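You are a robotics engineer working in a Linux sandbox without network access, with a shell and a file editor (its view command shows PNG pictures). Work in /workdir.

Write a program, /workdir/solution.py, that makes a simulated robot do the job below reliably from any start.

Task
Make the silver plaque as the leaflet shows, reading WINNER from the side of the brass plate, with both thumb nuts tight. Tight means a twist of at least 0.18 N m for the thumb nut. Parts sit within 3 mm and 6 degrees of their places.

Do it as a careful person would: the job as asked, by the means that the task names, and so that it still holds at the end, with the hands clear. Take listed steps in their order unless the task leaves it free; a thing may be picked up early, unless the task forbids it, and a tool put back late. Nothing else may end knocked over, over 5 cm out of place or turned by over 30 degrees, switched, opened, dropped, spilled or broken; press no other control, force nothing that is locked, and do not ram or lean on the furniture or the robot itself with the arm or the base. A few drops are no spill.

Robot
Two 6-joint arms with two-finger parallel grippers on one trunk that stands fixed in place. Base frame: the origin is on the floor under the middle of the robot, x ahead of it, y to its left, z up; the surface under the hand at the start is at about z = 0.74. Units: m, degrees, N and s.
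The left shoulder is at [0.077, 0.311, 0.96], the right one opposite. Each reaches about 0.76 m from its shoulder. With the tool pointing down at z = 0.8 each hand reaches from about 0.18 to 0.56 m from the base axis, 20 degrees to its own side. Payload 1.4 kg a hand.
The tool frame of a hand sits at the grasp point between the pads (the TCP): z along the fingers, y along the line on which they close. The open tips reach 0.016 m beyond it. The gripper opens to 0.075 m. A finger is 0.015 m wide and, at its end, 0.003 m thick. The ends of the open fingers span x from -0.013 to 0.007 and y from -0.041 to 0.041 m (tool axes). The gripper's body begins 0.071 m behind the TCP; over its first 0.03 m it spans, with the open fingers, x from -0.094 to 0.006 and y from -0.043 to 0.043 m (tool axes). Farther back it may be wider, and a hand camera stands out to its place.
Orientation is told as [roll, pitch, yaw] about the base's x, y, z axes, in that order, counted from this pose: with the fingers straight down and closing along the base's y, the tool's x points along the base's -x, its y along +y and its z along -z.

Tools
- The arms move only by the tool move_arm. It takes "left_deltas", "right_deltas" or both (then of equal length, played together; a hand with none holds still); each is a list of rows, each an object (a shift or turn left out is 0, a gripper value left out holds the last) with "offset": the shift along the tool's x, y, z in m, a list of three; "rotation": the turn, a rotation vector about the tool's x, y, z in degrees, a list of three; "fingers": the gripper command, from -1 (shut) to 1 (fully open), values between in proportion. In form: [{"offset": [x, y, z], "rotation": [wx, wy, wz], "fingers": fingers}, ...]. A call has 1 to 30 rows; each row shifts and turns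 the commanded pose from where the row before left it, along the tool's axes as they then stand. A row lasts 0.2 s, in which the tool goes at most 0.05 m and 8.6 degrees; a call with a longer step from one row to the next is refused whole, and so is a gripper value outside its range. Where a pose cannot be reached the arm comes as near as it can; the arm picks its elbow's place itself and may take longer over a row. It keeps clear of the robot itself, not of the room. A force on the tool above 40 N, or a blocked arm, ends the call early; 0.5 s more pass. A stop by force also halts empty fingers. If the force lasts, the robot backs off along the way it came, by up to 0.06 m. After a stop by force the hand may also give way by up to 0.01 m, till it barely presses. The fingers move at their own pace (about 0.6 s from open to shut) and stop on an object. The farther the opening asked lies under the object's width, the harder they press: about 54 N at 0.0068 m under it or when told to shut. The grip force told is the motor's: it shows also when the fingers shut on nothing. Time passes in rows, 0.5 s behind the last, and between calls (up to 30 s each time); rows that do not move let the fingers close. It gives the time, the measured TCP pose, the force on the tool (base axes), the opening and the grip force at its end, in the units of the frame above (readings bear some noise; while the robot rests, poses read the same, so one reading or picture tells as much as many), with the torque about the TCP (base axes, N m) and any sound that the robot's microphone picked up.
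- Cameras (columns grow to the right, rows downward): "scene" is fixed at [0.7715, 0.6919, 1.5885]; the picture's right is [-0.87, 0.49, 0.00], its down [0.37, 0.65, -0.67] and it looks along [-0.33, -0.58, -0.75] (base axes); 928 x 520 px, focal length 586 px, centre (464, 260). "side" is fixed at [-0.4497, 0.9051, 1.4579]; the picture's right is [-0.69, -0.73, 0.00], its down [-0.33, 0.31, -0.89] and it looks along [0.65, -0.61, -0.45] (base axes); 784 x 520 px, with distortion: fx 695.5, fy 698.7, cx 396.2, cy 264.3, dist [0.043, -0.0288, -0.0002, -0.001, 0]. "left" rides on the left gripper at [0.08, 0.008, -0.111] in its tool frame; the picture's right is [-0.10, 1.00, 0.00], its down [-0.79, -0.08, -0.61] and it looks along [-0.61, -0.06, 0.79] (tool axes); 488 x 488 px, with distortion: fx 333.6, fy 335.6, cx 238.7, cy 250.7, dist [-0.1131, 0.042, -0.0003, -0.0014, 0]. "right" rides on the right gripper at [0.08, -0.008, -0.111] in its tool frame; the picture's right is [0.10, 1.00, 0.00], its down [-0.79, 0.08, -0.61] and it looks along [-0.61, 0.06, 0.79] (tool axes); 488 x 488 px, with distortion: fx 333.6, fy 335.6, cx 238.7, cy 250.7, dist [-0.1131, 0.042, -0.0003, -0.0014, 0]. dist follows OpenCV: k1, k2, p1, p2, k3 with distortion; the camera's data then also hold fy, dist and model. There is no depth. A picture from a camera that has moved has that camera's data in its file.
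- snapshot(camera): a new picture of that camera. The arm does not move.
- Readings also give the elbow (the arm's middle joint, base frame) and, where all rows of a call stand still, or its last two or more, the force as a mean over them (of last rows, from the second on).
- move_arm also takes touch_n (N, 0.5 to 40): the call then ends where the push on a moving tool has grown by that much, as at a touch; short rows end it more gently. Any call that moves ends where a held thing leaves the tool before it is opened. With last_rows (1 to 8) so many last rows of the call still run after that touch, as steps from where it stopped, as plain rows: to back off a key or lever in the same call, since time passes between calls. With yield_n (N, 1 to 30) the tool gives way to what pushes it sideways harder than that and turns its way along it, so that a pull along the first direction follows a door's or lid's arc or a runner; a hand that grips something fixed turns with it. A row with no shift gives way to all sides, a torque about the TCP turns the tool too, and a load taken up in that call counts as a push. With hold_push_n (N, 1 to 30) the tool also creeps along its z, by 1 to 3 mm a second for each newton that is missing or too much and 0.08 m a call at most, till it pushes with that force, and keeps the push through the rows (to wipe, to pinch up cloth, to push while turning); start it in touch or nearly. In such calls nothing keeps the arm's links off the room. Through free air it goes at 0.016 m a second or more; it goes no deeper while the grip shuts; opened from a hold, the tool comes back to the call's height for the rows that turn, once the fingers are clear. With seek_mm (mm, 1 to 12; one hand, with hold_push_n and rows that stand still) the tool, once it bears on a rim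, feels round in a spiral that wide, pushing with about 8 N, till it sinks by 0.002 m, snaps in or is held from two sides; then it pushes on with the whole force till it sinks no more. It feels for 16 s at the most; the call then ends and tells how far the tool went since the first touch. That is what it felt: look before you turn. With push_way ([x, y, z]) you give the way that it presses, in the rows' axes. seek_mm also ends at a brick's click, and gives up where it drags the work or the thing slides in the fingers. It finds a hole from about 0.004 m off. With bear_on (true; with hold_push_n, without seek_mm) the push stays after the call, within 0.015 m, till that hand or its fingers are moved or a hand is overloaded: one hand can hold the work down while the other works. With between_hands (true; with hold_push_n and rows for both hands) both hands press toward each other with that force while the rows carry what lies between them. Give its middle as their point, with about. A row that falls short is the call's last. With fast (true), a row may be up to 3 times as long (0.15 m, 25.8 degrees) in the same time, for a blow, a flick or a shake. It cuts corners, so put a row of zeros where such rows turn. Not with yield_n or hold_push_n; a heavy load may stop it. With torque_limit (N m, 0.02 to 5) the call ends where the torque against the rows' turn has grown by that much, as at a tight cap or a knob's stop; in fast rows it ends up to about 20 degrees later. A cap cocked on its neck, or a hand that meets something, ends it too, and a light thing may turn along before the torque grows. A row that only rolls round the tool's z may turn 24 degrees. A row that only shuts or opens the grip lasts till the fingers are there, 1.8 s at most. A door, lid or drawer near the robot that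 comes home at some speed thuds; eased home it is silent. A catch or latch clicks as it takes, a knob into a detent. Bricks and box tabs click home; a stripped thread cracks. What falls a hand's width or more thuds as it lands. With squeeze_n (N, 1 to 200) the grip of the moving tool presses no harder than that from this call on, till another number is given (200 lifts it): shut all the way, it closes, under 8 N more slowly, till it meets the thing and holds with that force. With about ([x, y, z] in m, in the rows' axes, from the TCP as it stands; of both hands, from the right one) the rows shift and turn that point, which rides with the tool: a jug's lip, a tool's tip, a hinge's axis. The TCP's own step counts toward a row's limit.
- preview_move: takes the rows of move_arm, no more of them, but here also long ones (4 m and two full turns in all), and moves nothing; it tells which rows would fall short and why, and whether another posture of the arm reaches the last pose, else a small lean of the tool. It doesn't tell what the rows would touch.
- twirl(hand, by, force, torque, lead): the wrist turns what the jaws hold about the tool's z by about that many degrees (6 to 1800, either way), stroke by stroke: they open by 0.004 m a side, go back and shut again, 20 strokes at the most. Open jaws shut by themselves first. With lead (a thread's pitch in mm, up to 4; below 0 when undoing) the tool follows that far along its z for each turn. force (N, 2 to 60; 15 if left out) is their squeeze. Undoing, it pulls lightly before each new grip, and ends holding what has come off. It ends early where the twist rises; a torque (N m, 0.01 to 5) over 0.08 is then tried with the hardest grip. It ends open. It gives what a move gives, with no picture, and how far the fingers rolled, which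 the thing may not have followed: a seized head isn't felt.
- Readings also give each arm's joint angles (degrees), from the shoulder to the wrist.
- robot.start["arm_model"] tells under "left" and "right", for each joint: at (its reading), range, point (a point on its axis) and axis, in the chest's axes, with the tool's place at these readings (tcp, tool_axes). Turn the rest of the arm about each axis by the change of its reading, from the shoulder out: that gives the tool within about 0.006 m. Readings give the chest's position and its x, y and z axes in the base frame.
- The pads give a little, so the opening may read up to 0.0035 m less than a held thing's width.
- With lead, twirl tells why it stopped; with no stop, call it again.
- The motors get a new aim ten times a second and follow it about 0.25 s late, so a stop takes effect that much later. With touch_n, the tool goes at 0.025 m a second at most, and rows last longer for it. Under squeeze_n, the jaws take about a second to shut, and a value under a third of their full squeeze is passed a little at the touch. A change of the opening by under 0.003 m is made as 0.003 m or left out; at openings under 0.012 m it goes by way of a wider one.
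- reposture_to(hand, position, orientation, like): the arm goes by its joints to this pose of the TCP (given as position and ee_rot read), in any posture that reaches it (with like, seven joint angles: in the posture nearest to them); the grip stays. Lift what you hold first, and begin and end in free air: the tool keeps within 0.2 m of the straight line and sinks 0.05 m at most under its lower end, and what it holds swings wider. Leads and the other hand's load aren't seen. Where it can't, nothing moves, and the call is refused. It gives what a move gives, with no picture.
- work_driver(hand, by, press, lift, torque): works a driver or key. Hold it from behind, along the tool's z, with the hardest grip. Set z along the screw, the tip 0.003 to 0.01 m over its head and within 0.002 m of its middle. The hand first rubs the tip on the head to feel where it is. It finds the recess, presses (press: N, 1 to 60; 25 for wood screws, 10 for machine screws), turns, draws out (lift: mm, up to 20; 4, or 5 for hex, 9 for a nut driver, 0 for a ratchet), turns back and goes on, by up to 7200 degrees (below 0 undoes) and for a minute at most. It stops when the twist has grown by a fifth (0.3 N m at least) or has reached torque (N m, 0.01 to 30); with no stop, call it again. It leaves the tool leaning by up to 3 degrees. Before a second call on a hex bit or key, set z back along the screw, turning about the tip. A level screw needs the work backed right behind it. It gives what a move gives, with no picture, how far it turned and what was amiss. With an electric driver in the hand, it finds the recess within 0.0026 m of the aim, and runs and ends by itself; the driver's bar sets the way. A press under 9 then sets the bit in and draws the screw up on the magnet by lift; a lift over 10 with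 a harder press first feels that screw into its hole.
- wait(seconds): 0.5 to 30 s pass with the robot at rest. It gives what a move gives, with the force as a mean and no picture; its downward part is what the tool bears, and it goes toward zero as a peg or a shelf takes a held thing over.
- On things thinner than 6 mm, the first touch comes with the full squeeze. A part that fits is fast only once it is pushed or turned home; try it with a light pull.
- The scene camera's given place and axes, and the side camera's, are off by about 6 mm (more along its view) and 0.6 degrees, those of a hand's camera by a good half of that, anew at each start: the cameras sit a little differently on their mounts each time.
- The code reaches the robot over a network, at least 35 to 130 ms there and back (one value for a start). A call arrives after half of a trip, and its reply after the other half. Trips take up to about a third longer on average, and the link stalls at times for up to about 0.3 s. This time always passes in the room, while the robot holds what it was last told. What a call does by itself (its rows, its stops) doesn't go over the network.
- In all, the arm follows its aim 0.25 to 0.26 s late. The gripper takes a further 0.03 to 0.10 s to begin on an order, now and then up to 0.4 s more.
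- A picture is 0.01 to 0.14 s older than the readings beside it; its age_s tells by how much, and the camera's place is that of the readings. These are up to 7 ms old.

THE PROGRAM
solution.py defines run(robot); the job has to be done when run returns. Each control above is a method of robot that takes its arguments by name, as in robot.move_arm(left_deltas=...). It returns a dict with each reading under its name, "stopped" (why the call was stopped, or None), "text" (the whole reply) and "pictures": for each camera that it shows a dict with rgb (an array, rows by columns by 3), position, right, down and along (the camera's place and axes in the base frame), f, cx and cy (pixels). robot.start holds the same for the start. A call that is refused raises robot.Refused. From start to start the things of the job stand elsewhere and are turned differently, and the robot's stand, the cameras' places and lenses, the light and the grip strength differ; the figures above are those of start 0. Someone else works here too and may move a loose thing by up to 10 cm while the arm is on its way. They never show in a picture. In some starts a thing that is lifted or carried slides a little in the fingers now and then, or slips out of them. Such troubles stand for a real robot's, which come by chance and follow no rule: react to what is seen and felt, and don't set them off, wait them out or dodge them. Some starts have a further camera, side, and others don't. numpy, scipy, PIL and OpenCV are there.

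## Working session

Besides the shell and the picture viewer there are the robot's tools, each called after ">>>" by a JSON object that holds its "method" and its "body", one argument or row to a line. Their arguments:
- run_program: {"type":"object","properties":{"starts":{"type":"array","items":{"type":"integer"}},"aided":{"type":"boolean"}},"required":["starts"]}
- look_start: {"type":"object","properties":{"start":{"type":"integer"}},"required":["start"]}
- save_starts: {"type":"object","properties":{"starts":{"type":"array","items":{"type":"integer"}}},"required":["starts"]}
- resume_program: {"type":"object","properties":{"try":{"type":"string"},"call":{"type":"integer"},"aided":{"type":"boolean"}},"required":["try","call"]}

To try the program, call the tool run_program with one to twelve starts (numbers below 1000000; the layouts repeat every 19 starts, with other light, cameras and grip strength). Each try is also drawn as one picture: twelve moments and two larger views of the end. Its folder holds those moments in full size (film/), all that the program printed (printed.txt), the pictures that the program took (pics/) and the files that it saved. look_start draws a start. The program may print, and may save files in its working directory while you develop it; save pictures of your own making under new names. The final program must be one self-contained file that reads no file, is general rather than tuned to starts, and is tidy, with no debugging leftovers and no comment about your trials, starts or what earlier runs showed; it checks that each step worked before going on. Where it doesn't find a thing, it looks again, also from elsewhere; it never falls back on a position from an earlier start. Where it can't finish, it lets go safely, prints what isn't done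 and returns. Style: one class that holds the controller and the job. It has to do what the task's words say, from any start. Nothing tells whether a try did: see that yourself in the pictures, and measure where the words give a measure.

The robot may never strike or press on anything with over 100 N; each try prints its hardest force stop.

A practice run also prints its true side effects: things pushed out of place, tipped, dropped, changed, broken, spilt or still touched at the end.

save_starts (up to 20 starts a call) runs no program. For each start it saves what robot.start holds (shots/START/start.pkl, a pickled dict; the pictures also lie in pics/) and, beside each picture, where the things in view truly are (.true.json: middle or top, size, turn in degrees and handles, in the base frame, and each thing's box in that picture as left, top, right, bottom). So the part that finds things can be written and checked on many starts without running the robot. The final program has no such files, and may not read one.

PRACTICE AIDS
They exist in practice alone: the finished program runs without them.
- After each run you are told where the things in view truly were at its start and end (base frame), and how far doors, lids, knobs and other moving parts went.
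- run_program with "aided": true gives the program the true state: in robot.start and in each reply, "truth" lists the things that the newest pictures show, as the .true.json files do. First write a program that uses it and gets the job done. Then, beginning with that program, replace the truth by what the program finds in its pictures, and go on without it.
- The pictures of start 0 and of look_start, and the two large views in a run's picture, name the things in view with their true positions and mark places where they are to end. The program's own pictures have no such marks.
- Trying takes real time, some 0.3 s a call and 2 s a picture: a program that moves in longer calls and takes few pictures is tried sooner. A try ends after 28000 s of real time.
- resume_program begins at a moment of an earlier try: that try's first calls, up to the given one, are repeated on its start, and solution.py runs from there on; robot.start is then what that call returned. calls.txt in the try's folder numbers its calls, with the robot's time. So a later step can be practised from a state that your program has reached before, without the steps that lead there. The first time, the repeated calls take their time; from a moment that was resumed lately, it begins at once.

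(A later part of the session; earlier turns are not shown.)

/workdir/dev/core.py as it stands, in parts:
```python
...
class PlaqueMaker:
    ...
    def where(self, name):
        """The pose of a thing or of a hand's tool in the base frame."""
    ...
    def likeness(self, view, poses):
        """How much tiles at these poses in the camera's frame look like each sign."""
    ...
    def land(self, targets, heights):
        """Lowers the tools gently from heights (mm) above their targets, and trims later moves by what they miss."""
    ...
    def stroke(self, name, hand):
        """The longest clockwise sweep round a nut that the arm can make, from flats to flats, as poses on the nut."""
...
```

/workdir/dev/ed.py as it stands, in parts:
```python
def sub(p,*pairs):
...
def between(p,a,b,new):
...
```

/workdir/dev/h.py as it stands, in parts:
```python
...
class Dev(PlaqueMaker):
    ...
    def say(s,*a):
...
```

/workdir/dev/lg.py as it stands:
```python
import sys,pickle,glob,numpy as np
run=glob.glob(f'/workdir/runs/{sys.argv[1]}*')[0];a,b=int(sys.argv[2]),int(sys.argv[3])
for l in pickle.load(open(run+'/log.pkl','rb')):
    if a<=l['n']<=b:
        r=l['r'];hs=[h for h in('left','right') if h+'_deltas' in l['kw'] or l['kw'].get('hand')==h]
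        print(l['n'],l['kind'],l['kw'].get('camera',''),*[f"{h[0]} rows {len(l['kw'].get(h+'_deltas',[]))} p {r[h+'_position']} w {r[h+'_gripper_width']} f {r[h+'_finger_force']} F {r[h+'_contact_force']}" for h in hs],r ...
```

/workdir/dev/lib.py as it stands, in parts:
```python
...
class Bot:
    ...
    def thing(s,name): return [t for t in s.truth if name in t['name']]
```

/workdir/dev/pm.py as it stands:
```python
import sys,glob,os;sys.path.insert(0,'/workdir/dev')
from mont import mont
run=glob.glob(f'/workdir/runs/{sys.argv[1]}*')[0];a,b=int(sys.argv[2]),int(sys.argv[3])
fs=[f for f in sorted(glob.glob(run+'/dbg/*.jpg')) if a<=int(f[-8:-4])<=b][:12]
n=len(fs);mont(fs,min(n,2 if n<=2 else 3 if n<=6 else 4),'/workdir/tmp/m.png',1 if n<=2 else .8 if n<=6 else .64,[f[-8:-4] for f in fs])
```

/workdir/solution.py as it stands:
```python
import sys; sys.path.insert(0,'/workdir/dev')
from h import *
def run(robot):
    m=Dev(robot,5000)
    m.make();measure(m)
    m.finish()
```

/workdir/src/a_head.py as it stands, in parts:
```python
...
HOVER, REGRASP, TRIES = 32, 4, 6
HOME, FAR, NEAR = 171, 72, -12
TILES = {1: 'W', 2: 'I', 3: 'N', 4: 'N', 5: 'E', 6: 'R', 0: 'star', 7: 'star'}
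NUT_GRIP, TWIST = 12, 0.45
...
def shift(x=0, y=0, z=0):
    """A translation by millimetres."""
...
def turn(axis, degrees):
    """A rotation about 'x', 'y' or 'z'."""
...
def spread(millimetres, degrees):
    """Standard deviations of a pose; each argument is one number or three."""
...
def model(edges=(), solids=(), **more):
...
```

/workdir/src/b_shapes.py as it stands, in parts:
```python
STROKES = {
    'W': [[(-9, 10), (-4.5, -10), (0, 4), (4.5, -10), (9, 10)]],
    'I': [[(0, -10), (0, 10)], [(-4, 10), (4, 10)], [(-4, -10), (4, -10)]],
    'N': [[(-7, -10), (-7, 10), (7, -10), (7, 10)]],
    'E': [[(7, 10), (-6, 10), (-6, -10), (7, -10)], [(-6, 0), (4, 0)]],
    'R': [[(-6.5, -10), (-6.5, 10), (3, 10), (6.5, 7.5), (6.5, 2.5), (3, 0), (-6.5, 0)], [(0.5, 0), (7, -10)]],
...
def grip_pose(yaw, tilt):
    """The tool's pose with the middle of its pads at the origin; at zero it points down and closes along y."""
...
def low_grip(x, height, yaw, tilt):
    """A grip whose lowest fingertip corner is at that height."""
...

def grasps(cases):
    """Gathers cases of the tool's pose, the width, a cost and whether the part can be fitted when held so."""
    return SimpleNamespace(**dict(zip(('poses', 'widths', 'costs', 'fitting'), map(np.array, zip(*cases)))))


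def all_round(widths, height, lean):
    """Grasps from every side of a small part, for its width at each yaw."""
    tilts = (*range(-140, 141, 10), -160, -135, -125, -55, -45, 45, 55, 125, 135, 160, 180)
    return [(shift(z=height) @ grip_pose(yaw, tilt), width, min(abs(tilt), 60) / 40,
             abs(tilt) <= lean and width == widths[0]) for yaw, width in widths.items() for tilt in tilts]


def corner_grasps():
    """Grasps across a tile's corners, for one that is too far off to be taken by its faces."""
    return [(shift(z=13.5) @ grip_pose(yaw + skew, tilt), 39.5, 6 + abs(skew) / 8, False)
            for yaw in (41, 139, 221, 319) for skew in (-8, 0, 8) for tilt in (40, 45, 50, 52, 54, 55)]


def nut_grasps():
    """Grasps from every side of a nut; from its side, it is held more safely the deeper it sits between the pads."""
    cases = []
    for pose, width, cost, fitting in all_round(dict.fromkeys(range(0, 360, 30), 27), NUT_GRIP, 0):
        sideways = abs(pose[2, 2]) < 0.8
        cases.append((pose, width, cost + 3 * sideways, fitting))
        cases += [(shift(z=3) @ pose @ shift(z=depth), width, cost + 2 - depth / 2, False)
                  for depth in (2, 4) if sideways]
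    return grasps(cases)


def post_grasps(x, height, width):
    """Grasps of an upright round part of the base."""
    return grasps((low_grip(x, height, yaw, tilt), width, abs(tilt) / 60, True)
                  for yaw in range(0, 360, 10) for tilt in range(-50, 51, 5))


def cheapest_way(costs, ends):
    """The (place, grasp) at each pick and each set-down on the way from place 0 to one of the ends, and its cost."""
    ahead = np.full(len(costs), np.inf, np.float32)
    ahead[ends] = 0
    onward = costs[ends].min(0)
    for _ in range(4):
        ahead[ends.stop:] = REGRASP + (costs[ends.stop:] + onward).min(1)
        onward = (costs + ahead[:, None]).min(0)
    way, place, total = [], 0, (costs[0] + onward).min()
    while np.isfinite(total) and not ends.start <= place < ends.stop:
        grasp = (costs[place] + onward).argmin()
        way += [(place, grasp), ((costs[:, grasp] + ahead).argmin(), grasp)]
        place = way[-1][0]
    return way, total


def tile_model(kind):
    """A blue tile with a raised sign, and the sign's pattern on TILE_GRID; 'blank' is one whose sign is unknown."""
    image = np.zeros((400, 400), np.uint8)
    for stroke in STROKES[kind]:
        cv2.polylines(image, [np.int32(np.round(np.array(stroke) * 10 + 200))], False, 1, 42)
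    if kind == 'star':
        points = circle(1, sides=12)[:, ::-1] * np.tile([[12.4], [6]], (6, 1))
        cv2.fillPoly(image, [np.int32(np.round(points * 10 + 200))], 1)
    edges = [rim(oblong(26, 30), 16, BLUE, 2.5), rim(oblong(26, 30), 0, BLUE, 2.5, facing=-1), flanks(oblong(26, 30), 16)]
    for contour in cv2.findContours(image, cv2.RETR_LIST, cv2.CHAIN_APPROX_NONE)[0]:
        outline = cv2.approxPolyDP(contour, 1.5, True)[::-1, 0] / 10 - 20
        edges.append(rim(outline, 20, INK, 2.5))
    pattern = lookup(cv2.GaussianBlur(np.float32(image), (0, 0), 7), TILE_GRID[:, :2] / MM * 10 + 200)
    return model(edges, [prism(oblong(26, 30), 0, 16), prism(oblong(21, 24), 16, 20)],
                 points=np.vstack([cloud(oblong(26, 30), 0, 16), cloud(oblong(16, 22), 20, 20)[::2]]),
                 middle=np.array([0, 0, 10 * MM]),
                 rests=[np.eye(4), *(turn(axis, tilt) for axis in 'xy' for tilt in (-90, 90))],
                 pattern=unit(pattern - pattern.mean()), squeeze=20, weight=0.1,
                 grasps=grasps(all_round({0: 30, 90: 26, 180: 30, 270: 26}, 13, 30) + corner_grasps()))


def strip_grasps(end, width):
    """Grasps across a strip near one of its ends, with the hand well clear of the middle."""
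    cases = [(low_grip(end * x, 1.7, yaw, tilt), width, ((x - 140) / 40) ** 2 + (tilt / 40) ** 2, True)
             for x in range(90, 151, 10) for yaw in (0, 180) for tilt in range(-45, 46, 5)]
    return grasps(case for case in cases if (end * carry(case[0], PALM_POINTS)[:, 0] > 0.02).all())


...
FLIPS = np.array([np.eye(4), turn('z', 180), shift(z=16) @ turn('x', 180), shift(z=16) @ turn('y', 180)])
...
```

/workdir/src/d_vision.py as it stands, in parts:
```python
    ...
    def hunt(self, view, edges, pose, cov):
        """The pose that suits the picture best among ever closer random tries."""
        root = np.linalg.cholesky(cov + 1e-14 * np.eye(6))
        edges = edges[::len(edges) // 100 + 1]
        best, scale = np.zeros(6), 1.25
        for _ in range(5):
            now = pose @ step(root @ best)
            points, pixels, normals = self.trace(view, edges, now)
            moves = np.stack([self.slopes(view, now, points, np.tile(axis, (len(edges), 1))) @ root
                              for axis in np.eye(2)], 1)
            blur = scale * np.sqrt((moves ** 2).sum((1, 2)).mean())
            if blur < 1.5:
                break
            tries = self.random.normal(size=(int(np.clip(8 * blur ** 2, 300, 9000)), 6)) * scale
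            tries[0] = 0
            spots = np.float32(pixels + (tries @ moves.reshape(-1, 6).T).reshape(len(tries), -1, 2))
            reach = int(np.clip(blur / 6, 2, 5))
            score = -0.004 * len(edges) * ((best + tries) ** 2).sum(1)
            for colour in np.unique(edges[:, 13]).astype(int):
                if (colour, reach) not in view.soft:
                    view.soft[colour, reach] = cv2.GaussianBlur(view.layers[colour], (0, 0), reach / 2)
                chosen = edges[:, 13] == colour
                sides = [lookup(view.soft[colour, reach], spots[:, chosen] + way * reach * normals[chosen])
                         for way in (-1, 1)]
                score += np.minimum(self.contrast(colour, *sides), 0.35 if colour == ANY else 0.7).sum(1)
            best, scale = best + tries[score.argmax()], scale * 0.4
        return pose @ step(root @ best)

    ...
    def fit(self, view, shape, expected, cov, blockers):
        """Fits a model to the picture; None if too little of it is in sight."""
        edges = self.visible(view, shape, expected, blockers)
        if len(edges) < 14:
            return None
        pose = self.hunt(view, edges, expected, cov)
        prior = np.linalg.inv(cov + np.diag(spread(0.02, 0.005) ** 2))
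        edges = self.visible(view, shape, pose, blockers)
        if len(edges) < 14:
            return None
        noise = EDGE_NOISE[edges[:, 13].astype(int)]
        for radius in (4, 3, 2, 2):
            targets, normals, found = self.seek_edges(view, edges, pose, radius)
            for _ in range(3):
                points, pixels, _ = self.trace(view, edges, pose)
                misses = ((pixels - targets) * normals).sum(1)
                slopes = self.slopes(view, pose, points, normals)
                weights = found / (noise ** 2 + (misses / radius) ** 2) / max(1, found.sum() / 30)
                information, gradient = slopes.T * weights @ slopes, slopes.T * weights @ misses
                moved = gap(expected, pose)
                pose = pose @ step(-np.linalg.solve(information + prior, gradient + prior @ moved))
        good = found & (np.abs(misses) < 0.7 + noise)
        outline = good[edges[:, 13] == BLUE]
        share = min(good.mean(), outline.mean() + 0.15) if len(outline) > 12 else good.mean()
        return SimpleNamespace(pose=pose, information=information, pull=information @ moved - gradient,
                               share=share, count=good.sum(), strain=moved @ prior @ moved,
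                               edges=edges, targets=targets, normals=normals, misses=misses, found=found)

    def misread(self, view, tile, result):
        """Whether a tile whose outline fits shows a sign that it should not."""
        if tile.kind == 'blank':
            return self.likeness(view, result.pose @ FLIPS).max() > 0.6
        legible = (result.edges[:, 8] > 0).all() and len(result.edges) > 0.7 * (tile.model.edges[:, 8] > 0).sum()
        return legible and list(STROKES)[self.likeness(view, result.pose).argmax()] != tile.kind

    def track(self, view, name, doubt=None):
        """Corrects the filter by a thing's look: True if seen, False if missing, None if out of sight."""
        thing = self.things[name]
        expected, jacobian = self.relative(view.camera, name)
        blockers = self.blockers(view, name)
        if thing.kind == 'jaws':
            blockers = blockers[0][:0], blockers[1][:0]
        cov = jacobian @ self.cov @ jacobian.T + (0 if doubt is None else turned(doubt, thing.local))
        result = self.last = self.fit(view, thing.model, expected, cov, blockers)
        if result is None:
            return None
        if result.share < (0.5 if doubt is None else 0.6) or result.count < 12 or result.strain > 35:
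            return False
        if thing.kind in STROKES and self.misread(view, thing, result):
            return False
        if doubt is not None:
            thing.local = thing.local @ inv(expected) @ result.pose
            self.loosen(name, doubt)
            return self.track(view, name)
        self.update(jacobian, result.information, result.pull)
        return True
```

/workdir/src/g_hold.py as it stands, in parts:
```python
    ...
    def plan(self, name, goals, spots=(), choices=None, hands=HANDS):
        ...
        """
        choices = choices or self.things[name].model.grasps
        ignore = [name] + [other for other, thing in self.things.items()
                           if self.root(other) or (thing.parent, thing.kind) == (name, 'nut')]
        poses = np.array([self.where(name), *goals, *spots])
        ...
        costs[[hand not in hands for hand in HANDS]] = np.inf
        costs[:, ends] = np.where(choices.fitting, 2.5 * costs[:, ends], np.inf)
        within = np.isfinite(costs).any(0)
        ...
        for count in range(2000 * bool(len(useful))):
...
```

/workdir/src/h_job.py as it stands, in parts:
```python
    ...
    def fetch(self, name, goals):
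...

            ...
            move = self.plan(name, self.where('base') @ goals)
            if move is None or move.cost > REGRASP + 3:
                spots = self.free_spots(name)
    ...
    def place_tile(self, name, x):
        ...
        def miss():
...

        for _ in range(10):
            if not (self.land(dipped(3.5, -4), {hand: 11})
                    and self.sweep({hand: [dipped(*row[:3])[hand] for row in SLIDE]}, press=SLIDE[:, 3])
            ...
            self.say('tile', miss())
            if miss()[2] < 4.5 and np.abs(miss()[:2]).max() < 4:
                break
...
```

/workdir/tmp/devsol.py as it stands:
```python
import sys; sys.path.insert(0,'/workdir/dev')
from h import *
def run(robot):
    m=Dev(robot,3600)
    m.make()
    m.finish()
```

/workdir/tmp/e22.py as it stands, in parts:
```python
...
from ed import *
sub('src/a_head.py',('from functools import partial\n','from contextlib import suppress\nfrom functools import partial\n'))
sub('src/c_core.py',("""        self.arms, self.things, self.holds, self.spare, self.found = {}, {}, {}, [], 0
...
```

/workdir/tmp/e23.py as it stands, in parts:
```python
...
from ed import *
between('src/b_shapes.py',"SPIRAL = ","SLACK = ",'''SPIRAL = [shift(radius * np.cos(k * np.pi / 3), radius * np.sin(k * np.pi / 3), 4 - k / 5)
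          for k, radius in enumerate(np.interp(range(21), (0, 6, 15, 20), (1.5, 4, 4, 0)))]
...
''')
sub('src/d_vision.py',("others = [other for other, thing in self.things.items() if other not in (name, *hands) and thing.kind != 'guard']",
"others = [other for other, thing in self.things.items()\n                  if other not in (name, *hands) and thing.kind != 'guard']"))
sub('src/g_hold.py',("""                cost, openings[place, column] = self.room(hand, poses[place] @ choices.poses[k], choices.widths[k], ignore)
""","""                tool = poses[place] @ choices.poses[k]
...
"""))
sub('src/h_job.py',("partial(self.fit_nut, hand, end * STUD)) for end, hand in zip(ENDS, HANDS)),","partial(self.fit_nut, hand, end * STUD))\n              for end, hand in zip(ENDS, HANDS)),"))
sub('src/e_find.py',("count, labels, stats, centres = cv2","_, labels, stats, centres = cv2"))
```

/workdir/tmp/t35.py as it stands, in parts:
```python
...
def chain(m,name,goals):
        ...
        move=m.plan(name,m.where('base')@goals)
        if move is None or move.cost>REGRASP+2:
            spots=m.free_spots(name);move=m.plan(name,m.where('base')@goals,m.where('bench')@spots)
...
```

```bash
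cd /workdir; python - <<'E'
import sys;sys.path.insert(0,'dev')
from ed import *
sub('src/a_head.py',("HOME, FAR, NEAR = 171, 72, -12","HOME, FAR, NEAR = 171, 72, -28"))
between('src/b_shapes.py',"def grasps(cases):","def cheapest_way(",'''def grasps(cases):
    """Gathers cases of the tool's pose, the width, a cost, and the further cost of fitting the part when held so."""
    return SimpleNamespace(**dict(zip(('poses', 'widths', 'costs', 'fitting'), map(np.array, zip(*cases)))))


def all_round(widths, height):
    """Grasps from every side of a small part, for its width at each yaw."""
    tilts = (*range(-140, 141, 10), -160, -135, -125, -55, -45, 45, 55, 125, 135, 160, 180)
    return [(shift(z=height) @ grip_pose(yaw, tilt), width, min(abs(tilt), 60) / 40, np.inf)
            for yaw, width in widths.items() for tilt in tilts]


def tile_grasps():
    """Grasps of a tile: high ones to fit it with, and some across its corners for when its faces are out of reach."""
    return grasps([
        *all_round({0: 30, 90: 26, 180: 30, 270: 26}, 13),
        *((low_grip(0, 8.5 + abs(tilt) / 15, yaw, tilt), 30, 0.1 + abs(tilt) / 40, (tilt / 9) ** 2)
          for yaw in (0, 180) for tilt in range(-30, 31, 5)),
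        *((shift(z=13.5) @ grip_pose(yaw + skew, tilt), 39.5, 6 + abs(skew) / 8, np.inf)
          for yaw in (41, 139, 221, 319) for skew in (-8, 0, 8) for tilt in (40, 45, 50, 52, 54, 55))])


def nut_grasps():
    """Grasps from every side of a nut; from its side, it is held more safely the deeper it sits between the pads."""
    cases = []
    for pose, width, cost, _ in all_round(dict.fromkeys(range(0, 360, 30), 27), NUT_GRIP):
        sideways = abs(pose[2, 2]) < 0.8
        cases.append((pose, width, cost + 3 * sideways, np.inf if cost else 0))
        cases += [(shift(z=3) @ pose @ shift(z=depth), width, cost + 2 - depth / 2, np.inf)
                  for depth in (2, 4) if sideways]
    return grasps(cases)


def post_grasps(x, height, width):
    """Grasps of an upright round part of the base."""
    return grasps((low_grip(x, height, yaw, tilt), width, abs(tilt) / 60, 0)
                  for yaw in range(0, 360, 10) for tilt in range(-50, 51, 5))


''')
sub('src/b_shapes.py',("""squeeze=20, weight=0.1,
                 grasps=grasps(all_round({0: 30, 90: 26, 180: 30, 270: 26}, 13, 30) + corner_grasps()))""","squeeze=20, weight=0.1, grasps=tile_grasps())"),
("(tilt / 40) ** 2, True)","(tilt / 40) ** 2, 0)"))
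sub('src/g_hold.py',("costs[:, ends] = np.where(choices.fitting, 2.5 * costs[:, ends], np.inf)","costs[:, ends] = 2 * costs[:, ends] + choices.fitting"))
sub('src/h_job.py',("move.cost > REGRASP + 3","move.cost > REGRASP + 1"),
("        for _ in range(10):\n            if not (self.land(dipped","        for _ in range(5):\n            if not (self.land(dipped"),
("if miss()[2] < 4.5 and np.abs(miss()[:2]).max() < 4:","if miss()[2] < 5.5 and np.abs(miss()[:2]).max() < 4:"))
between('src/d_vision.py',"    def misread(","    def track(",'''    def misread(self, view, thing, result):
        """Whether a part whose outline fits is a nut the other way up, or a tile with another sign."""
        if thing.kind == 'nut':
            flipped = self.fit(view, thing.model, result.pose @ shift(z=22) @ turn('y', 180),
                               np.diag(spread(2, 2) ** 2), result.blockers)
            return flipped is not None and flipped.count > 35 and flipped.share > result.share + 0.12
        if thing.kind == 'blank':
            return self.likeness(view, result.pose @ FLIPS).max() > 0.6
        legible = (result.edges[:, 8] > 0).all() and len(result.edges) > 0.7 * (thing.model.edges[:, 8] > 0).sum()
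        return thing.kind in STROKES and legible \\
            and list(STROKES)[self.likeness(view, result.pose).argmax()] != thing.kind

''')
sub('src/d_vision.py',("if thing.kind in STROKES and self.misread(view, thing, result):","if self.misread(view, thing, result):"),
("misses=misses, found=found)","misses=misses, found=found,\n                               blockers=blockers)"))
E
sh dev/build.sh; sed -i 's/REGRASP+2/REGRASP+1/' tmp/t35.py; export OMP_NUM_THREADS=1 OPENBLAS_NUM_THREADS=1; timeout 500 python tmp/t35.py "range(19)" "(0,2)"; cat tmp/t39.py | head -30
```

```text
(8, 0) E[16, 3]1s
(8, 2) E[14, 2]1s
(10, 0) nut[18, 14, 5, 0]19s
(10, 2) nut[18, 14, 5, 0]21s
(17, 0) nut[15, 5, 0]6s
(17, 2) nut[15, 5, 0]6s
import sys;sys.path.insert(0,'dev');sys.path.insert(0,'tmp')
from t35 import *
def big(s,seed):
    m=world(s);m.say=lambda *a:0
    if seed: shake(m,seed*100+s)
    r=np.random.default_rng(seed);res=[]
    def go(name,goal,handles=None):
        handles=handles or m.things[name].model.handles
        mv=[m.plan(name,[m.where('bench')@goal],(),handles[-m.arms[h].side],[h]) for h in HANDS]
        res.append('NONE' if None in mv else '%.1f'%max(x.cost for x in mv))
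        m.things[name].local=goal@(shift(*r.normal(size=2)*3) if seed and name=='base' else np.eye(4))
    b=m.things['base']
    go('backing',m.things['window'].local@shift(0,-4,STRIP));go('base',shift(0,FAR,34))
    for k,n in enumerate(STRIPS):
        go(n,b.local@shift(z=8*k));m.forget(n);b.kind=f'base {k+1}';b.model=MODELS[b.kind]
    go('base',shift(0,NEAR,34))
    for n in m.loose():
        if m.things[n].kind not in 'TL': m.forget(n)
    go('base',shift(0,HOME,24),NUT_HANDLES)
    return res
if __name__=='__main__':
    from multiprocessing import Pool
    cases=[(s,seed) for s in range(19) for seed in range(5)]
    with Pool(2) as p:
        R=p.starmap(big,cases)
    for s in range(19): print(s,*[max((R[5*s+k][j] for k in range(5)),key=lambda x:99 if x=='NONE' else float(x)) for j in range(6)],sum('NONE' in R[5*s+k] for k in range(5)))
```

```bash
cd /workdir; export OMP_NUM_THREADS=1 OPENBLAS_NUM_THREADS=1; timeout 400 python tmp/t39.py | awk '$NF>0 || $0~/NONE/'; sed 's/3600/5000/' tmp/devsol.py > solution.py; cat > dev/sumy.sh <<'E'
for d in /workdir/runs/$1*; do echo == $d; grep -v "land\|twist\|MEASURE\|CHECKP\|stroke.*True\|holes\|torque grew" $d/say.txt | sed 's/ t=[0-9]* r=[0-9]*//; s/np.float64//' | awk '/\] tile \[/{gsub(/[][]/," ");printf "(%s %s %s) ",$3,$4,$5;next}/tile in True/{print "in";next}{print}' | sed 's/  */ /g' | cut -c1-200; done
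E
```

```text
8 1.7 1.4 NONE NONE 0.8 1.6 2
```

>>> {"method": "run_program", "body": {
  "starts": [143,160,117,109]
}}

```text
start 143: the program ran to its end; ended at 1526 s after 773 calls; force stops 0; side effects: none; picture: runs/029_start143/film.png
truly, at the start (base frame, m): backing strip middle [0.458, 0.165, 0.765], turned -90.0 degrees; window strip middle [0.37, 0.165, 0.765], turned -90.0 degrees; star tile middle [0.524, -0.084, 0.759], turned 73.0 degrees; letter w tile middle [0.37, 0.415, 0.759], turned 0.0 degrees; letter i tile middle [0.599, -0.116, 0.759], turned 171.0 degrees; letter n tile middle [0.396, 0.485, 0.759], turned 77.0 degrees; letter n tile middle [0.416, -0.082, 0.759], turned -77.0 degrees; letter e tile middle [0.605, 0.505, 0.759], turned 8.0 degrees; letter r tile middle [0.493, 0.398, 0.759], turned -61.0 degrees; star tile middle [0.538, -0.143, 0.759], turned -28.0 degrees; thumb nut middle [0.611, 0.403, 0.76], turned 143.0 degrees; thumb nut middle [0.399, -0.237, 0.751], turned 67.0 degrees; strip rest middle [0.415, 0.165, 0.755], turned -90.0 degrees; letter l tile middle [0.44, 0.415, 0.759], turned -90.0 degrees; plaque base middle [0.572, 0.165, 0.775], turned -90.0 degrees; plaque project board middle [0.59, 0.165, 0.744], turned -90.0 degrees
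truly, at the end (base frame, m): backing strip middle [0.584, 0.166, 0.777], turned -91.0 degrees; window strip middle [0.584, 0.166, 0.785], turned -91.0 degrees; star tile middle [0.586, 0.289, 0.791], turned 89.0 degrees; letter w tile middle [0.585, 0.254, 0.791], turned -91.0 degrees; letter i tile middle [0.585, 0.219, 0.791], turned 89.0 degrees; letter n tile middle [0.583, 0.148, 0.791], turned -91.0 degrees; letter n tile middle [0.584, 0.184, 0.791], turned -91.0 degrees; letter e tile middle [0.583, 0.114, 0.791], turned -91.0 degrees; letter r tile middle [0.582, 0.079, 0.791], turned -91.0 degrees; star tile middle [0.581, 0.043, 0.791], turned 89.0 degrees; thumb nut middle [0.587, 0.333, 0.8], turned -51.0 degrees; thumb nut middle [0.582, -0.003, 0.8], turned -107.0 degrees; letter l tile middle [0.44, 0.415, 0.759], turned -90.0 degrees; strip rest middle [0.414, 0.165, 0.755], turned -91.0 degrees; letter t tile middle [0.37, -0.085, 0.759], turned -180.0 degrees; plaque base middle [0.57, 0.166, 0.775], turned -91.0 degrees
[325 t=623 r=779] relocate base 8 2
[325 t=623 r=779] RECOVER confirm nut 9
[329 t=629 r=785] RECOVER nut 9 None None
345 move_arm STOPPED stopped in row 7 (right hand): the held thing left the tool; the commanded pose is now the
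[346 t=688 r=852] RECOVER nut 13 right 0.0
[687 t=1381 r=1615] relocate base 8 2
[707 t=1417 r=1639] relocate base 8 2
[727 t=1455 r=1664] relocate base 8 2
737 move_arm STOPPED stopped in row 9 (right hand): the held thing left the tool; the commanded pose is now the
[739 t=1473 r=1688] TURN BACK base ['right']
The plaque is finished.
[773 t=1526 r=1768] END

start 160: the program ran to its end; ended at 1272 s after 646 calls; force stops 0; side effects: plaque base tipped; plaque base on the floor; plaque backing on the floor; plaque frame on the floor; plaque nut0 on the floor; picture: runs/029_start160/film.png
truly, at the start (base frame, m): backing strip middle [0.558, 0.015, 0.765], turned -90.0 degrees; window strip middle [0.47, 0.015, 0.765], turned -90.0 degrees; star tile middle [0.744, -0.245, 0.759], turned -58.0 degrees; letter w tile middle [0.47, 0.265, 0.759], turned 0.0 degrees; letter i tile middle [0.429, -0.287, 0.759], turned -65.0 degrees; letter n tile middle [0.505, 0.35, 0.759], turned -167.0 degrees; letter n tile middle [0.517, -0.215, 0.759], turned -176.0 degrees; letter e tile middle [0.759, 0.266, 0.759], turned 117.0 degrees; letter r tile middle [0.559, 0.322, 0.759], turned 58.0 degrees; star tile middle [0.544, -0.332, 0.759], turned 115.0 degrees; thumb nut middle [0.684, 0.39, 0.752], turned 173.0 degrees; thumb nut middle [0.491, -0.337, 0.76], turned 86.0 degrees; letter t tile middle [0.47, -0.235, 0.759], turned -180.0 degrees; strip rest middle [0.515, 0.015, 0.755], turned -90.0 degrees; letter l tile middle [0.54, 0.265, 0.759], turned -90.0 degrees; plaque base middle [0.672, 0.015, 0.775], turned -90.0 degrees
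truly, at the end (base frame, m): backing strip middle [0.415, 0.445, 0.03], turned 88.0 degrees; window strip middle [0.418, 0.445, 0.022], turned 88.0 degrees; star tile middle [0.744, -0.245, 0.759], turned -58.0 degrees; letter w tile middle [0.47, 0.265, 0.759], turned 0.0 degrees; letter i tile middle [0.431, -0.293, 0.759], turned -51.0 degrees; letter n tile middle [0.505, 0.35, 0.759], turned -167.0 degrees; letter n tile middle [0.528, -0.23, 0.759], turned -173.0 degrees; letter e tile middle [0.759, 0.266, 0.759], turned 117.0 degrees; letter r tile middle [0.559, 0.322, 0.759], turned 58.0 degrees; star tile middle [0.544, -0.332, 0.759], turned 115.0 degrees; thumb nut middle [0.417, 0.276, 0.015], turned -120.0 degrees; thumb nut middle [0.018, -0.169, 0.057], turned 63.0 degrees; letter t tile middle [0.47, -0.235, 0.759], turned -180.0 degrees; letter l tile middle [0.54, 0.265, 0.759], turned -90.0 degrees
136 move_arm STOPPED stopped in row 5 (left hand): the held thing left the tool; the commanded pose is now the 
[138 t=201 r=242] TURN BACK base ['left']
[351 t=606 r=882] relocate base 8 1
[357 t=627 r=898] relocate base 20 2
[357 t=627 r=898] RECOVER confirm nut 13
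[361 t=630 r=902] RECOVER nut 13 None None
476 SOUND heard: thud
477 SOUND heard: thud
[492 t=871 r=1162] relocate base 8 2
[492 t=871 r=1162] RECOVER confirm nut 15
[496 t=875 r=1168] RECOVER nut 15 None None
[585 t=1142 r=1741] RECOVER nut 17 left 25.499999999999996
590 SOUND heard: thud, thud
Not done: tightening the right nut; fitting W in window 2; fitting I in window 3; fitting N in window 4; fitting N in window 5; fitting E in window 6; fitting R in window 7; fitting star in window 1; fitting star in window 8; checking the tiles; putting the plaque back in its place; seeing all tiles in their windows
[646 t=1272 r=1882] END

start 117: the program ran to its end; ended at 1160 s after 626 calls; force stops 0; side effects: none; picture: runs/029_start117/film.png
truly, at the start (base frame, m): backing strip middle [0.508, 0.115, 0.765], turned -90.0 degrees; window strip middle [0.42, 0.115, 0.765], turned -90.0 degrees; star tile middle [0.627, -0.112, 0.759], turned -108.0 degrees; letter w tile middle [0.42, 0.365, 0.759], turned 0.0 degrees; letter i tile middle [0.391, -0.212, 0.759], turned -13.0 degrees; letter n tile middle [0.371, 0.353, 0.759], turned 99.0 degrees; letter n tile middle [0.498, -0.15, 0.759], turned -146.0 degrees; letter e tile middle [0.39, 0.445, 0.759], turned -41.0 degrees; letter r tile middle [0.52, 0.415, 0.759], turned 123.0 degrees; star tile middle [0.718, -0.197, 0.759], turned 48.0 degrees; thumb nut middle [0.672, 0.376, 0.76], turned -164.0 degrees; thumb nut middle [0.505, -0.224, 0.76], turned 63.0 degrees; strip rest middle [0.465, 0.115, 0.755], turned -90.0 degrees; letter l tile middle [0.49, 0.365, 0.759], turned -90.0 degrees; letter t tile middle [0.42, -0.135, 0.759], turned -180.0 degrees; plaque base middle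 [0.622, 0.115, 0.775], turned -90.0 degrees
truly, at the end (base frame, m): backing strip middle [0.632, 0.118, 0.777], turned -90.0 degrees; window strip middle [0.632, 0.117, 0.785], turned -90.0 degrees; star tile middle [0.631, 0.24, 0.791], turned 90.0 degrees; letter w tile middle [0.631, 0.205, 0.791], turned -90.0 degrees; letter i tile middle [0.631, 0.17, 0.791], turned 90.0 degrees; letter n tile middle [0.632, 0.135, 0.791], turned -90.0 degrees; letter n tile middle [0.632, 0.1, 0.791], turned -90.0 degrees; letter e tile middle [0.632, 0.065, 0.791], turned -90.0 degrees; letter r tile middle [0.632, 0.03, 0.791], turned -90.0 degrees; star tile middle [0.632, -0.005, 0.791], turned 90.0 degrees; thumb nut middle [0.631, 0.285, 0.8], turned -61.0 degrees; thumb nut middle [0.633, -0.051, 0.8], turned -87.0 degrees; letter l tile middle [0.49, 0.365, 0.759], turned -90.0 degrees; letter t tile middle [0.42, -0.135, 0.759], turned -180.0 degrees; strip rest middle [0.462, 0.114, 0.755], turned -91.0 degrees
144 move_arm STOPPED stopped in row 8 (right hand): the held thing left the tool; the commanded pose is now the
[146 t=217 r=244] TURN BACK base ['right']
[500 t=931 r=1198] RECOVER R 5 None None
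The plaque is finished.
[626 t=1160 r=1436] END

start 109: the program ran to its end; ended at 1387 s after 720 calls; force stops 0; side effects: none; picture: runs/029_start109/film.png
truly, at the start (base frame, m): backing strip middle [0.508, 0.065, 0.765], turned -90.0 degrees; window strip middle [0.42, 0.065, 0.765], turned -90.0 degrees; star tile middle [0.548, -0.161, 0.759], turned -170.0 degrees; letter w tile middle [0.42, 0.315, 0.759], turned 0.0 degrees; letter i tile middle [0.366, -0.215, 0.759], turned 86.0 degrees; letter n tile middle [0.594, 0.409, 0.759], turned 46.0 degrees; letter n tile middle [0.717, -0.194, 0.759], turned 121.0 degrees; letter e tile middle [0.605, 0.353, 0.759], turned -43.0 degrees; letter r tile middle [0.423, 0.424, 0.759], turned -22.0 degrees; star tile middle [0.379, -0.28, 0.759], turned 160.0 degrees; thumb nut middle [0.728, 0.387, 0.76], turned -31.0 degrees; thumb nut middle [0.461, -0.276, 0.76], turned -97.0 degrees; strip rest middle [0.465, 0.065, 0.755], turned -90.0 degrees; letter t tile middle [0.42, -0.185, 0.759], turned 180.0 degrees; letter l tile middle [0.49, 0.315, 0.759], turned -90.0 degrees; plaque base middle [0.622, 0.065, 0.775], turned -90.0 degrees
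truly, at the end (base frame, m): backing strip middle [0.633, 0.065, 0.777], turned -91.0 degrees; window strip middle [0.632, 0.065, 0.785], turned -91.0 degrees; star tile middle [0.635, 0.187, 0.791], turned -91.0 degrees; letter w tile middle [0.633, 0.153, 0.791], turned -91.0 degrees; letter i tile middle [0.633, 0.118, 0.791], turned 90.0 degrees; letter n tile middle [0.632, 0.083, 0.791], turned -91.0 degrees; letter n tile middle [0.632, 0.048, 0.791], turned 89.0 degrees; letter e tile middle [0.631, 0.013, 0.791], turned -91.0 degrees; letter r tile middle [0.631, -0.022, 0.791], turned -91.0 degrees; star tile middle [0.63, -0.058, 0.791], turned -91.0 degrees; thumb nut middle [0.635, 0.232, 0.8], turned 99.0 degrees; thumb nut middle [0.63, -0.104, 0.8], turned 176.0 degrees; letter l tile middle [0.49, 0.315, 0.759], turned -90.0 degrees; letter t tile middle [0.42, -0.19, 0.759], turned -179.0 degrees; strip rest middle [0.463, 0.064, 0.755], turned -91.0 degrees
[318 t=594 r=761] relocate base 8 2
[318 t=594 r=761] RECOVER confirm nut 11
[322 t=602 r=772] RECOVER nut 11 None None
[330 t=630 r=803] RECOVER nut 18 None None
[570 t=1129 r=1412] RECOVER E 4 None None
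[589 t=1155 r=1431] RECOVER E 20 None None
The plaque is finished.
[720 t=1387 r=1663] END
```

```bash
cd /workdir; grep -v "land\|twist\|holes" runs/029_start160/say.txt | sed 's/ t=[0-9]* r=[0-9]*//; s/np.float64//; s/  */ /g' | cut -c1-150 | awk 'NR>4' | head -90
```

```text
[57] CHECKPOINT moving the backing aside
[75] moved base [ 0.4 -3. -0.6 1. -0. 0. ]
[75] CHECKPOINT lifting the base onto the rest
[101] seated [ 2.5 0.9 0.4 2.5 -0.6 -1.9]
[101] CHECKPOINT fitting the backing strip
[126] seated [ 0.9 -0.3 8.5 0.9 0.5 7.5]
[126] CHECKPOINT fitting the window strip
[136] STOPPED stopped in row 5 (left hand): the held thing left the tool; the commanded pose is now the measured one
[138] TURN BACK base ['left']
[146] moved base [ 2.4 89.8 0.1 -0.1 -0.1 -2.2]
[168] moved base [ 0.1 -1.1 0.4 -0.2 0. -0.2]
[168] CHECKPOINT bringing the base forward
[168] fetch nut 6 [701.9 378.4 754.4] tilt 65 ('left', False, 14.6, (32.0))
[182] fetch nut 6 [657.5 300.1 762.3] tilt 90 ('left', False, 5.8, (44.0))
[196] fetch nut 6 [448.7 321.6 765.7] tilt 2 ('left', True, 0.2, (44.0))
[209] nut [-0.2 2.1 12.9]
[213] nut [ 0.5 0.8 12.9]
[217] nut [ 0.8 0.6 12.8]
[221] nut [ 2. -2. 13.1]
[225] nut [ 1.3 0.3 13. ]
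[229] nut [ 1. -1.2 13. ]
[232] nut [-1.1 -0.9 8.3]
[244] stroke 28 29 [-0.9 0.5 2.5 -1.3 5.4 25.5] True nut [-167.2 -0.7 23.4] base [ 2.5 -28.9 -0.4]
[249] stroke 28 29 [-0.5 0.6 1.7 0.4 0.5 27. ] True nut [-167.1 -0.7 22.8] base [ 2.4 -29.2 -0.6]
[254] stroke 28 29 [-0.8 -0.1 -1.7 -0.2 2. 27. ] True nut [-167.1 -0.7 22.1] base [ 2.8 -29.7 -0.5]
[259] stroke 28 29 [-0.5 0.6 -0.9 0.1 2.2 25.6] True nut [-167.1 -0.7 21.3] base [ 2.9 -29.5 -0.4]
[264] stroke 28 29 [-0.6 0.8 0. 0.4 1.4 27.2] True nut [-167.1 -0.8 20.7] base [ 2.5 -29.7 -0.5]
[269] stroke 28 29 [-0.5 0.9 -0.6 0.8 1.7 27.2] True nut [-167.1 -0.7 20. ] base [ 2.7 -29.3 -0.5]
[274] stroke 28 29 [-0.6 0.7 -0.2 0.3 1.2 25.5] True nut [-167.1 -0.7 19.1] base [ 2.8 -29.9 -0.7]
[279] stroke 28 29 [-0.6 0.4 -0.6 1.6 0.1 27. ] True nut [-167.2 -0.7 18.4] base [ 3. -29.9 -0.8]
[287] stroke 28 29 [-0.9 0. -0.2 0.6 0. 27. ] True nut [-167.2 -0.7 17.6] base [ 3.1 -28.8 -0.6]
[292] stroke 28 29 [-1.1 0.6 -0.3 1.8 0.5 25.5] True nut [-167.2 -0.7 17. ] base [ 3.3 -29.5 -1.2]
[294] STOPPED stopped in row 12 (left hand): the torque grew by the amount asked; the commanded pose is now the measured one
[298] stroke 10 29 [ 0. 0.1 -1.6 0.6 0.2 27. ] True nut [-167.2 -0.7 16.9] base [ 3.4 -29.6 -1.2]
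[324] CHECKPOINT tightening the left nut
[324] fetch nut 13 [ 483.3 -343.9 763.8] tilt 1 ('right', True, 0.1, (44.0))
[337] nut [2.2 0.1 3.1]
[351] relocate base 8 1
[357] relocate base 20 2
[357] RECOVER confirm nut 13
[361] RECOVER nut 13 None None
[371] fetch nut 15 [ 507.4 -209.5 758. ] tilt 179 ('right', False, 18.9, np.int64(39))
[384] fetch nut 15 [ 454. -330.3 757.7] tilt 179 ('right', False, 18.5, (44.0))
[398] fetch nut 15 [ 453. -330.9 757.9] tilt 180 ('right', False, 18.4, (44.0))
[414] fetch nut 15 [ 454.1 -331.8 757.6] tilt 179 ('right', False, 14.6, (44.0))
[427] fetch nut 15 [ 478. -347.2 762.3] tilt 89 ('right', False, 5.7, (44.0))
[441] fetch nut 15 [ 479.1 -329.8 763.2] tilt 0 ('right', True, 0.0, (44.0))
[453] nut [-1.5 1.9 3.7]
[466] stroke 28 29 [ 0.3 0.6 0.9 -3.3 3.9 25.6] False nut [168. -0. 16.4] base [ 3.2 -61.8 -14.6]
[476] SOUND heard: thud
[477] SOUND heard: thud
[479] stroke 28 29 [ 0.5 0.6 -0.4 -4.7 3. 28.7] False nut [168. -0. 12.4] base [ 3.8 -66.5 -15.8]
[492] relocate base 8 2
[492] RECOVER confirm nut 15
[496] RECOVER nut 15 None None
[506] fetch nut 17 [464.8 169.6 820.1] tilt 18 ('left', True, 1.2, (44.0))
[520] unseen in hand nut 17
[523] unseen in hand nut 17
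[523] nut [ 57.7 -17.9 -9.3]
[527] unseen in hand nut 17
[527] nut [ 72. -19.3 -34.2]
[531] nut [ 73.2 -16.9 -49.2]
[535] nut [ 61.6 -19.9 -32.4]
[540] unseen in hand nut 17
[540] nut [ 74.6 -53.5 -30.9]
[544] unseen in hand nut 17
[544] nut [ 77.3 -52.5 -34. ]
[548] unseen in hand nut 17
[548] nut [ 78.5 -52.5 -29.2]
[552] unseen in hand nut 17
[552] nut [ 75.3 -51.1 -24.8]
[556] unseen in hand nut 17
[556] nut [ 73.5 -50.6 -24.3]
[560] unseen in hand nut 17
[560] nut [ 79.1 -52.9 -32.2]
[564] unseen in hand nut 17
[564] nut [ 81. -52.8 -34.4]
[568] unseen in hand nut 17
[568] nut [ 79.8 -51.2 -31.8]
[572] unseen in hand nut 17
[572] nut [ 77.1 -51.6 -29.9]
[576] unseen in hand nut 17
[576] nut [ 77.2 -51.1 -28.4]
[580] unseen in hand nut 17
[580] nut [ 81.5 -52.7 -31.7]
[584] unseen in hand nut 17
[584] nut [ 81.9 -52.3 -33.3]
[585] RECOVER nut 17 left 25.499999999999996
[590] SOUND heard: thud, thud
[602] search [475.8 -93.2 758.9]
```

```bash
cd /workdir; for s in 109 143; do echo == $s; awk '/tightening the left nut/,/tightening the right nut/' runs/029_start$s/say.txt | grep -v "land\|twist" | sed 's/ t=[0-9]* r=[0-9]*//; s/np.float64//; s/  */ /g' | cut -c1-150 | head -24; done; tail -12 runs/029_start143/say.txt | cut -c1-150
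```

```text
== 109
[289] CHECKPOINT tightening the left nut
[289] fetch nut 11 [ 462.8 -254.3 762.9] tilt 1 ('right', True, 0.1, (44.0))
[304] nut [-1.4 1.4 2.1]
[318] relocate base 8 2
[318] RECOVER confirm nut 11
[322] RECOVER nut 11 None None
[326] fetch nut 18 [ 425.7 -139.4 759.5] tilt 85 ('left', False, 18.2, (32.0))
[330] RECOVER nut 18 None None
[332] fetch nut 19 [ 423.9 -137.1 763.6] tilt 91 ('right', False, 14.1, np.int64(35))
[349] fetch nut 19 [ 432.8 -267.2 763.1] tilt 90 ('right', False, 5.5, (44.0))
[363] fetch nut 19 [ 458.3 -224.7 763.7] tilt 0 ('right', True, 0.0, (44.0))
[375] nut [ 0.5 -1.2 13.2]
[379] nut [-2.4 -1.6 13.2]
[383] nut [-0.2 1.2 8.3]
[395] stroke 28 29 [ 0.7 0.4 -0.1 -0.8 4.4 27.2] True nut [168.4 0.5 23. ] base [ 1.8 -48.9 -7.3]
[400] stroke 28 29 [ 0.5 0.9 -0.1 0.6 2.8 27.2] True nut [168.4 0.5 22.4] base [ 2.1 -48.8 -7.4]
[405] stroke 28 29 [ 0.6 0.5 -0.6 1. 2. 25.5] True nut [168.4 0.5 21.8] base [ 1.7 -48.9 -7.3]
[410] stroke 28 29 [ 0.6 0.6 -0.5 0.4 1.8 26.9] True nut [168.4 0.5 20.8] base [ 2.3 -48.6 -7.4]
[415] stroke 28 29 [ 0.4 0.6 -0.9 0.6 1.3 26.9] True nut [168.4 0.5 20.2] base [ 2. -48.2 -7.4]
[420] stroke 28 29 [ 0.3 0.9 -1.2 0.4 1.4 25.5] True nut [168.3 0.5 19.4] base [ 2.3 -48.4 -7.4]
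[425] stroke 28 29 [ 0.3 0.8 -0.7 0.5 1.1 26.6] True nut [168.3 0.5 18.5] base [ 2.7 -47.9 -7.6]
[430] stroke 28 29 [ 0.5 0.4 -0. -0.3 0.3 27.2] True nut [168.3 0.5 18. ] base [ 2.7 -48.6 -7.4]
[435] stroke 28 29 [ 0.8 0.5 0.2 0.8 1. 25.5] True nut [168.3 0.5 17.2] base [ 2.8 -48. -7.5]
[440] stroke 28 29 [ 0.5 0.6 -0.5 0.4 0.7 26.9] True nut [168.3 0.5 16.4] base [ 2.6 -47.9 -7.5]
== 143
[266] CHECKPOINT tightening the left nut
[266] fetch nut 9 [ 404.8 -228.3 749.3] tilt 180 ('right', False, 13.6, (44.0))
[281] fetch nut 9 [488.8 -20. 761.8] tilt 90 ('left', False, 5.7, (44.0))
[296] fetch nut 9 [331.8 509.7 765.2] tilt 1 ('left', True, 0.1, (44.0))
[311] nut [ 0. -2.1 2.2]
[325] relocate base 8 2
[325] RECOVER confirm nut 9
[329] RECOVER nut 9 None None
[339] fetch nut 13 [409.1 -0.1 757.1] tilt 180 ('right', False, 17.8, (44.0))
[345] STOPPED stopped in row 7 (right hand): the held thing left the tool; the commanded pose is now the measured one
[346] RECOVER nut 13 right 0.0
[351] fetch nut 14 [406.7 -1.4 757.4] tilt 180 ('left', False, 16.6, np.int64(39))
[366] fetch nut 14 [486.8 109.2 762.2] tilt 94 ('right', False, 6.0, (44.0))
[385] fetch nut 14 [ 338.2 -167.6 764.5] tilt 1 ('right', True, 0.0, (44.0))
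[399] nut [-0.3 0.2 7.9]
[412] stroke 28 29 [ 0.7 0.6 -0.5 0.2 3.1 25.6] True nut [168.3 0.6 22.7] base [ -0.7 -54.2 -11.7]
[417] stroke 28 29 [ 0.8 0.4 -1.4 -0. 2.8 27.2] True nut [168.4 0.7 22.1] base [ -0.2 -54. -12. ]
[424] stroke 28 29 [ 0.4 0.7 -0.1 0.1 1.9 27.2] True nut [168.4 0.7 21.5] base [ -0.3 -54.6 -11.9]
[429] stroke 28 29 [ 0.4 0.6 -1.1 0.4 2.6 25.6] True nut [168.4 0.7 20.7] base [ -0.2 -54.8 -12. ]
[434] stroke 28 29 [ 1.1 0.9 -0.5 1.1 1.9 26.8] True nut [168.4 0.7 20.1] base [ -0.4 -54.2 -12.2]
[440] stroke 28 29 [ 0.6 0.5 -0.7 -0.2 2.6 27.2] True nut [168.4 0.7 19.4] base [ -0.5 -55. -12.2]
[445] stroke 28 29 [ 0.7 1. -1. 0.5 2.5 25.6] True nut [168.4 0.7 18.7] base [ -0.5 -54.7 -12.4]
[450] stroke 28 29 [ 1. 0.7 -1.7 0.5 1.8 26.8] True nut [168.5 0.7 18. ] base [ -0.8 -54.7 -12.5]
[455] stroke 28 29 [ 0.6 0.4 -1.4 0. 2.9 27.2] True nut [168.5 0.7 17.2] base [ -0.5 -55.2 -12.6]
[667 t=1343 r=1591] CHECKPOINT checking the tiles
[687 t=1381 r=1615] relocate base 8 2
[707 t=1417 r=1639] relocate base 8 2
[727 t=1455 r=1664] relocate base 8 2
[737 t=1468 r=1684] STOPPED stopped in row 9 (right hand): the held thing left the tool; the commanded pose is now the measured one
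[739 t=1473 r=1688] TURN BACK base ['right']
[747 t=1480 r=1705] moved base [  -6.  -197.4   10.    -0.     0.   -12.2]
[767 t=1509 r=1757] moved base [-0.4 -1.4  0.4 -0.2  0.1 -1.1]
[767 t=1509 r=1757] CHECKPOINT putting the plaque back in its place
[772 t=1521 r=1766] review set()
[772 t=1521 r=1766] CHECKPOINT seeing all tiles in their windows
[773 t=1526 r=1768] END
```

```bash
cd /workdir; python dev/lg.py 029_start109 296 313 | cut -c1-160; grep -A3 "^\[30[0-4]" runs/029_start109/say.txt | grep land; python dev/pm.py 029_start109 292 322
```

```text
296 move_arm  r rows 2 p [0.4588, -0.2733, 0.7706] w 0.0442 f 0.0 F [-1.2, -0.3, -1.5] 
297 move_arm  r rows 2 p [0.4623, -0.2744, 0.7731] w 0.0442 f 0.0 F [0.9, 0.5, -1.4] 
298 move_arm  r rows 1 p [0.4627, -0.2734, 0.7745] w 0.0255 f 27.1 F [-0.8, -0.5, -0.1] 
299 move_arm  r rows 7 p [0.4614, -0.2739, 0.8048] w 0.0255 f 26.4 F [0.1, 0.4, -1.5] 
300 move_arm  r rows 16 p [0.4369, -0.1015, 0.8562] w 0.0255 f 26.5 F [-0.3, -0.7, 0.6] 
301 snapshot right 
302 move_arm  r rows 5 p [0.4375, -0.1047, 0.8399] w 0.0255 f 26.3 F [0.1, 0.9, 0.3] 
303 move_arm  r rows 4 p [0.4365, -0.1028, 0.8255] w 0.0255 f 26.2 F [1.3, 0.4, 0.3] 
304 snapshot right 
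305 move_arm  r rows 1 p [0.4367, -0.1033, 0.8258] w 0.0255 f 26.0 F [0.6, 0.1, -0.6] 
306 move_arm  r rows 1 p [0.4366, -0.1031, 0.8258] w 0.0454 f 0.1 F [0.1, 0.9, 1.2] 
307 move_arm  r rows 5 p [0.436, -0.1044, 0.8564] w 0.0454 f 0.1 F [-0.1, -0.1, -0.9] 
308 reposture_to  r rows 0 p [0.4361, -0.1044, 0.8564] w 0.0454 f 0.0 F [-1.0, 0.0, -1.7] 
309 move_arm  r rows 30 p [0.4364, -0.1106, 0.8612] w 0.0515 f 0.1 F [-0.7, -0.6, -0.3] 
310 move_arm  r rows 2 p [0.4375, -0.1091, 0.8545] w 0.0515 f 0.0 F [-0.5, -0.2, 0.1] 
311 snapshot right 
312 snapshot right 
313 move_arm  r rows 22 p [0.263, -0.4627, 0.9494] w 0.0515 f 0.1 F [3.1, -0.6, 0.9] 
[303 t=562 r=736]    land r 13 miss [-0.6 -1.2 -3.1] trim [0. 0.]
```

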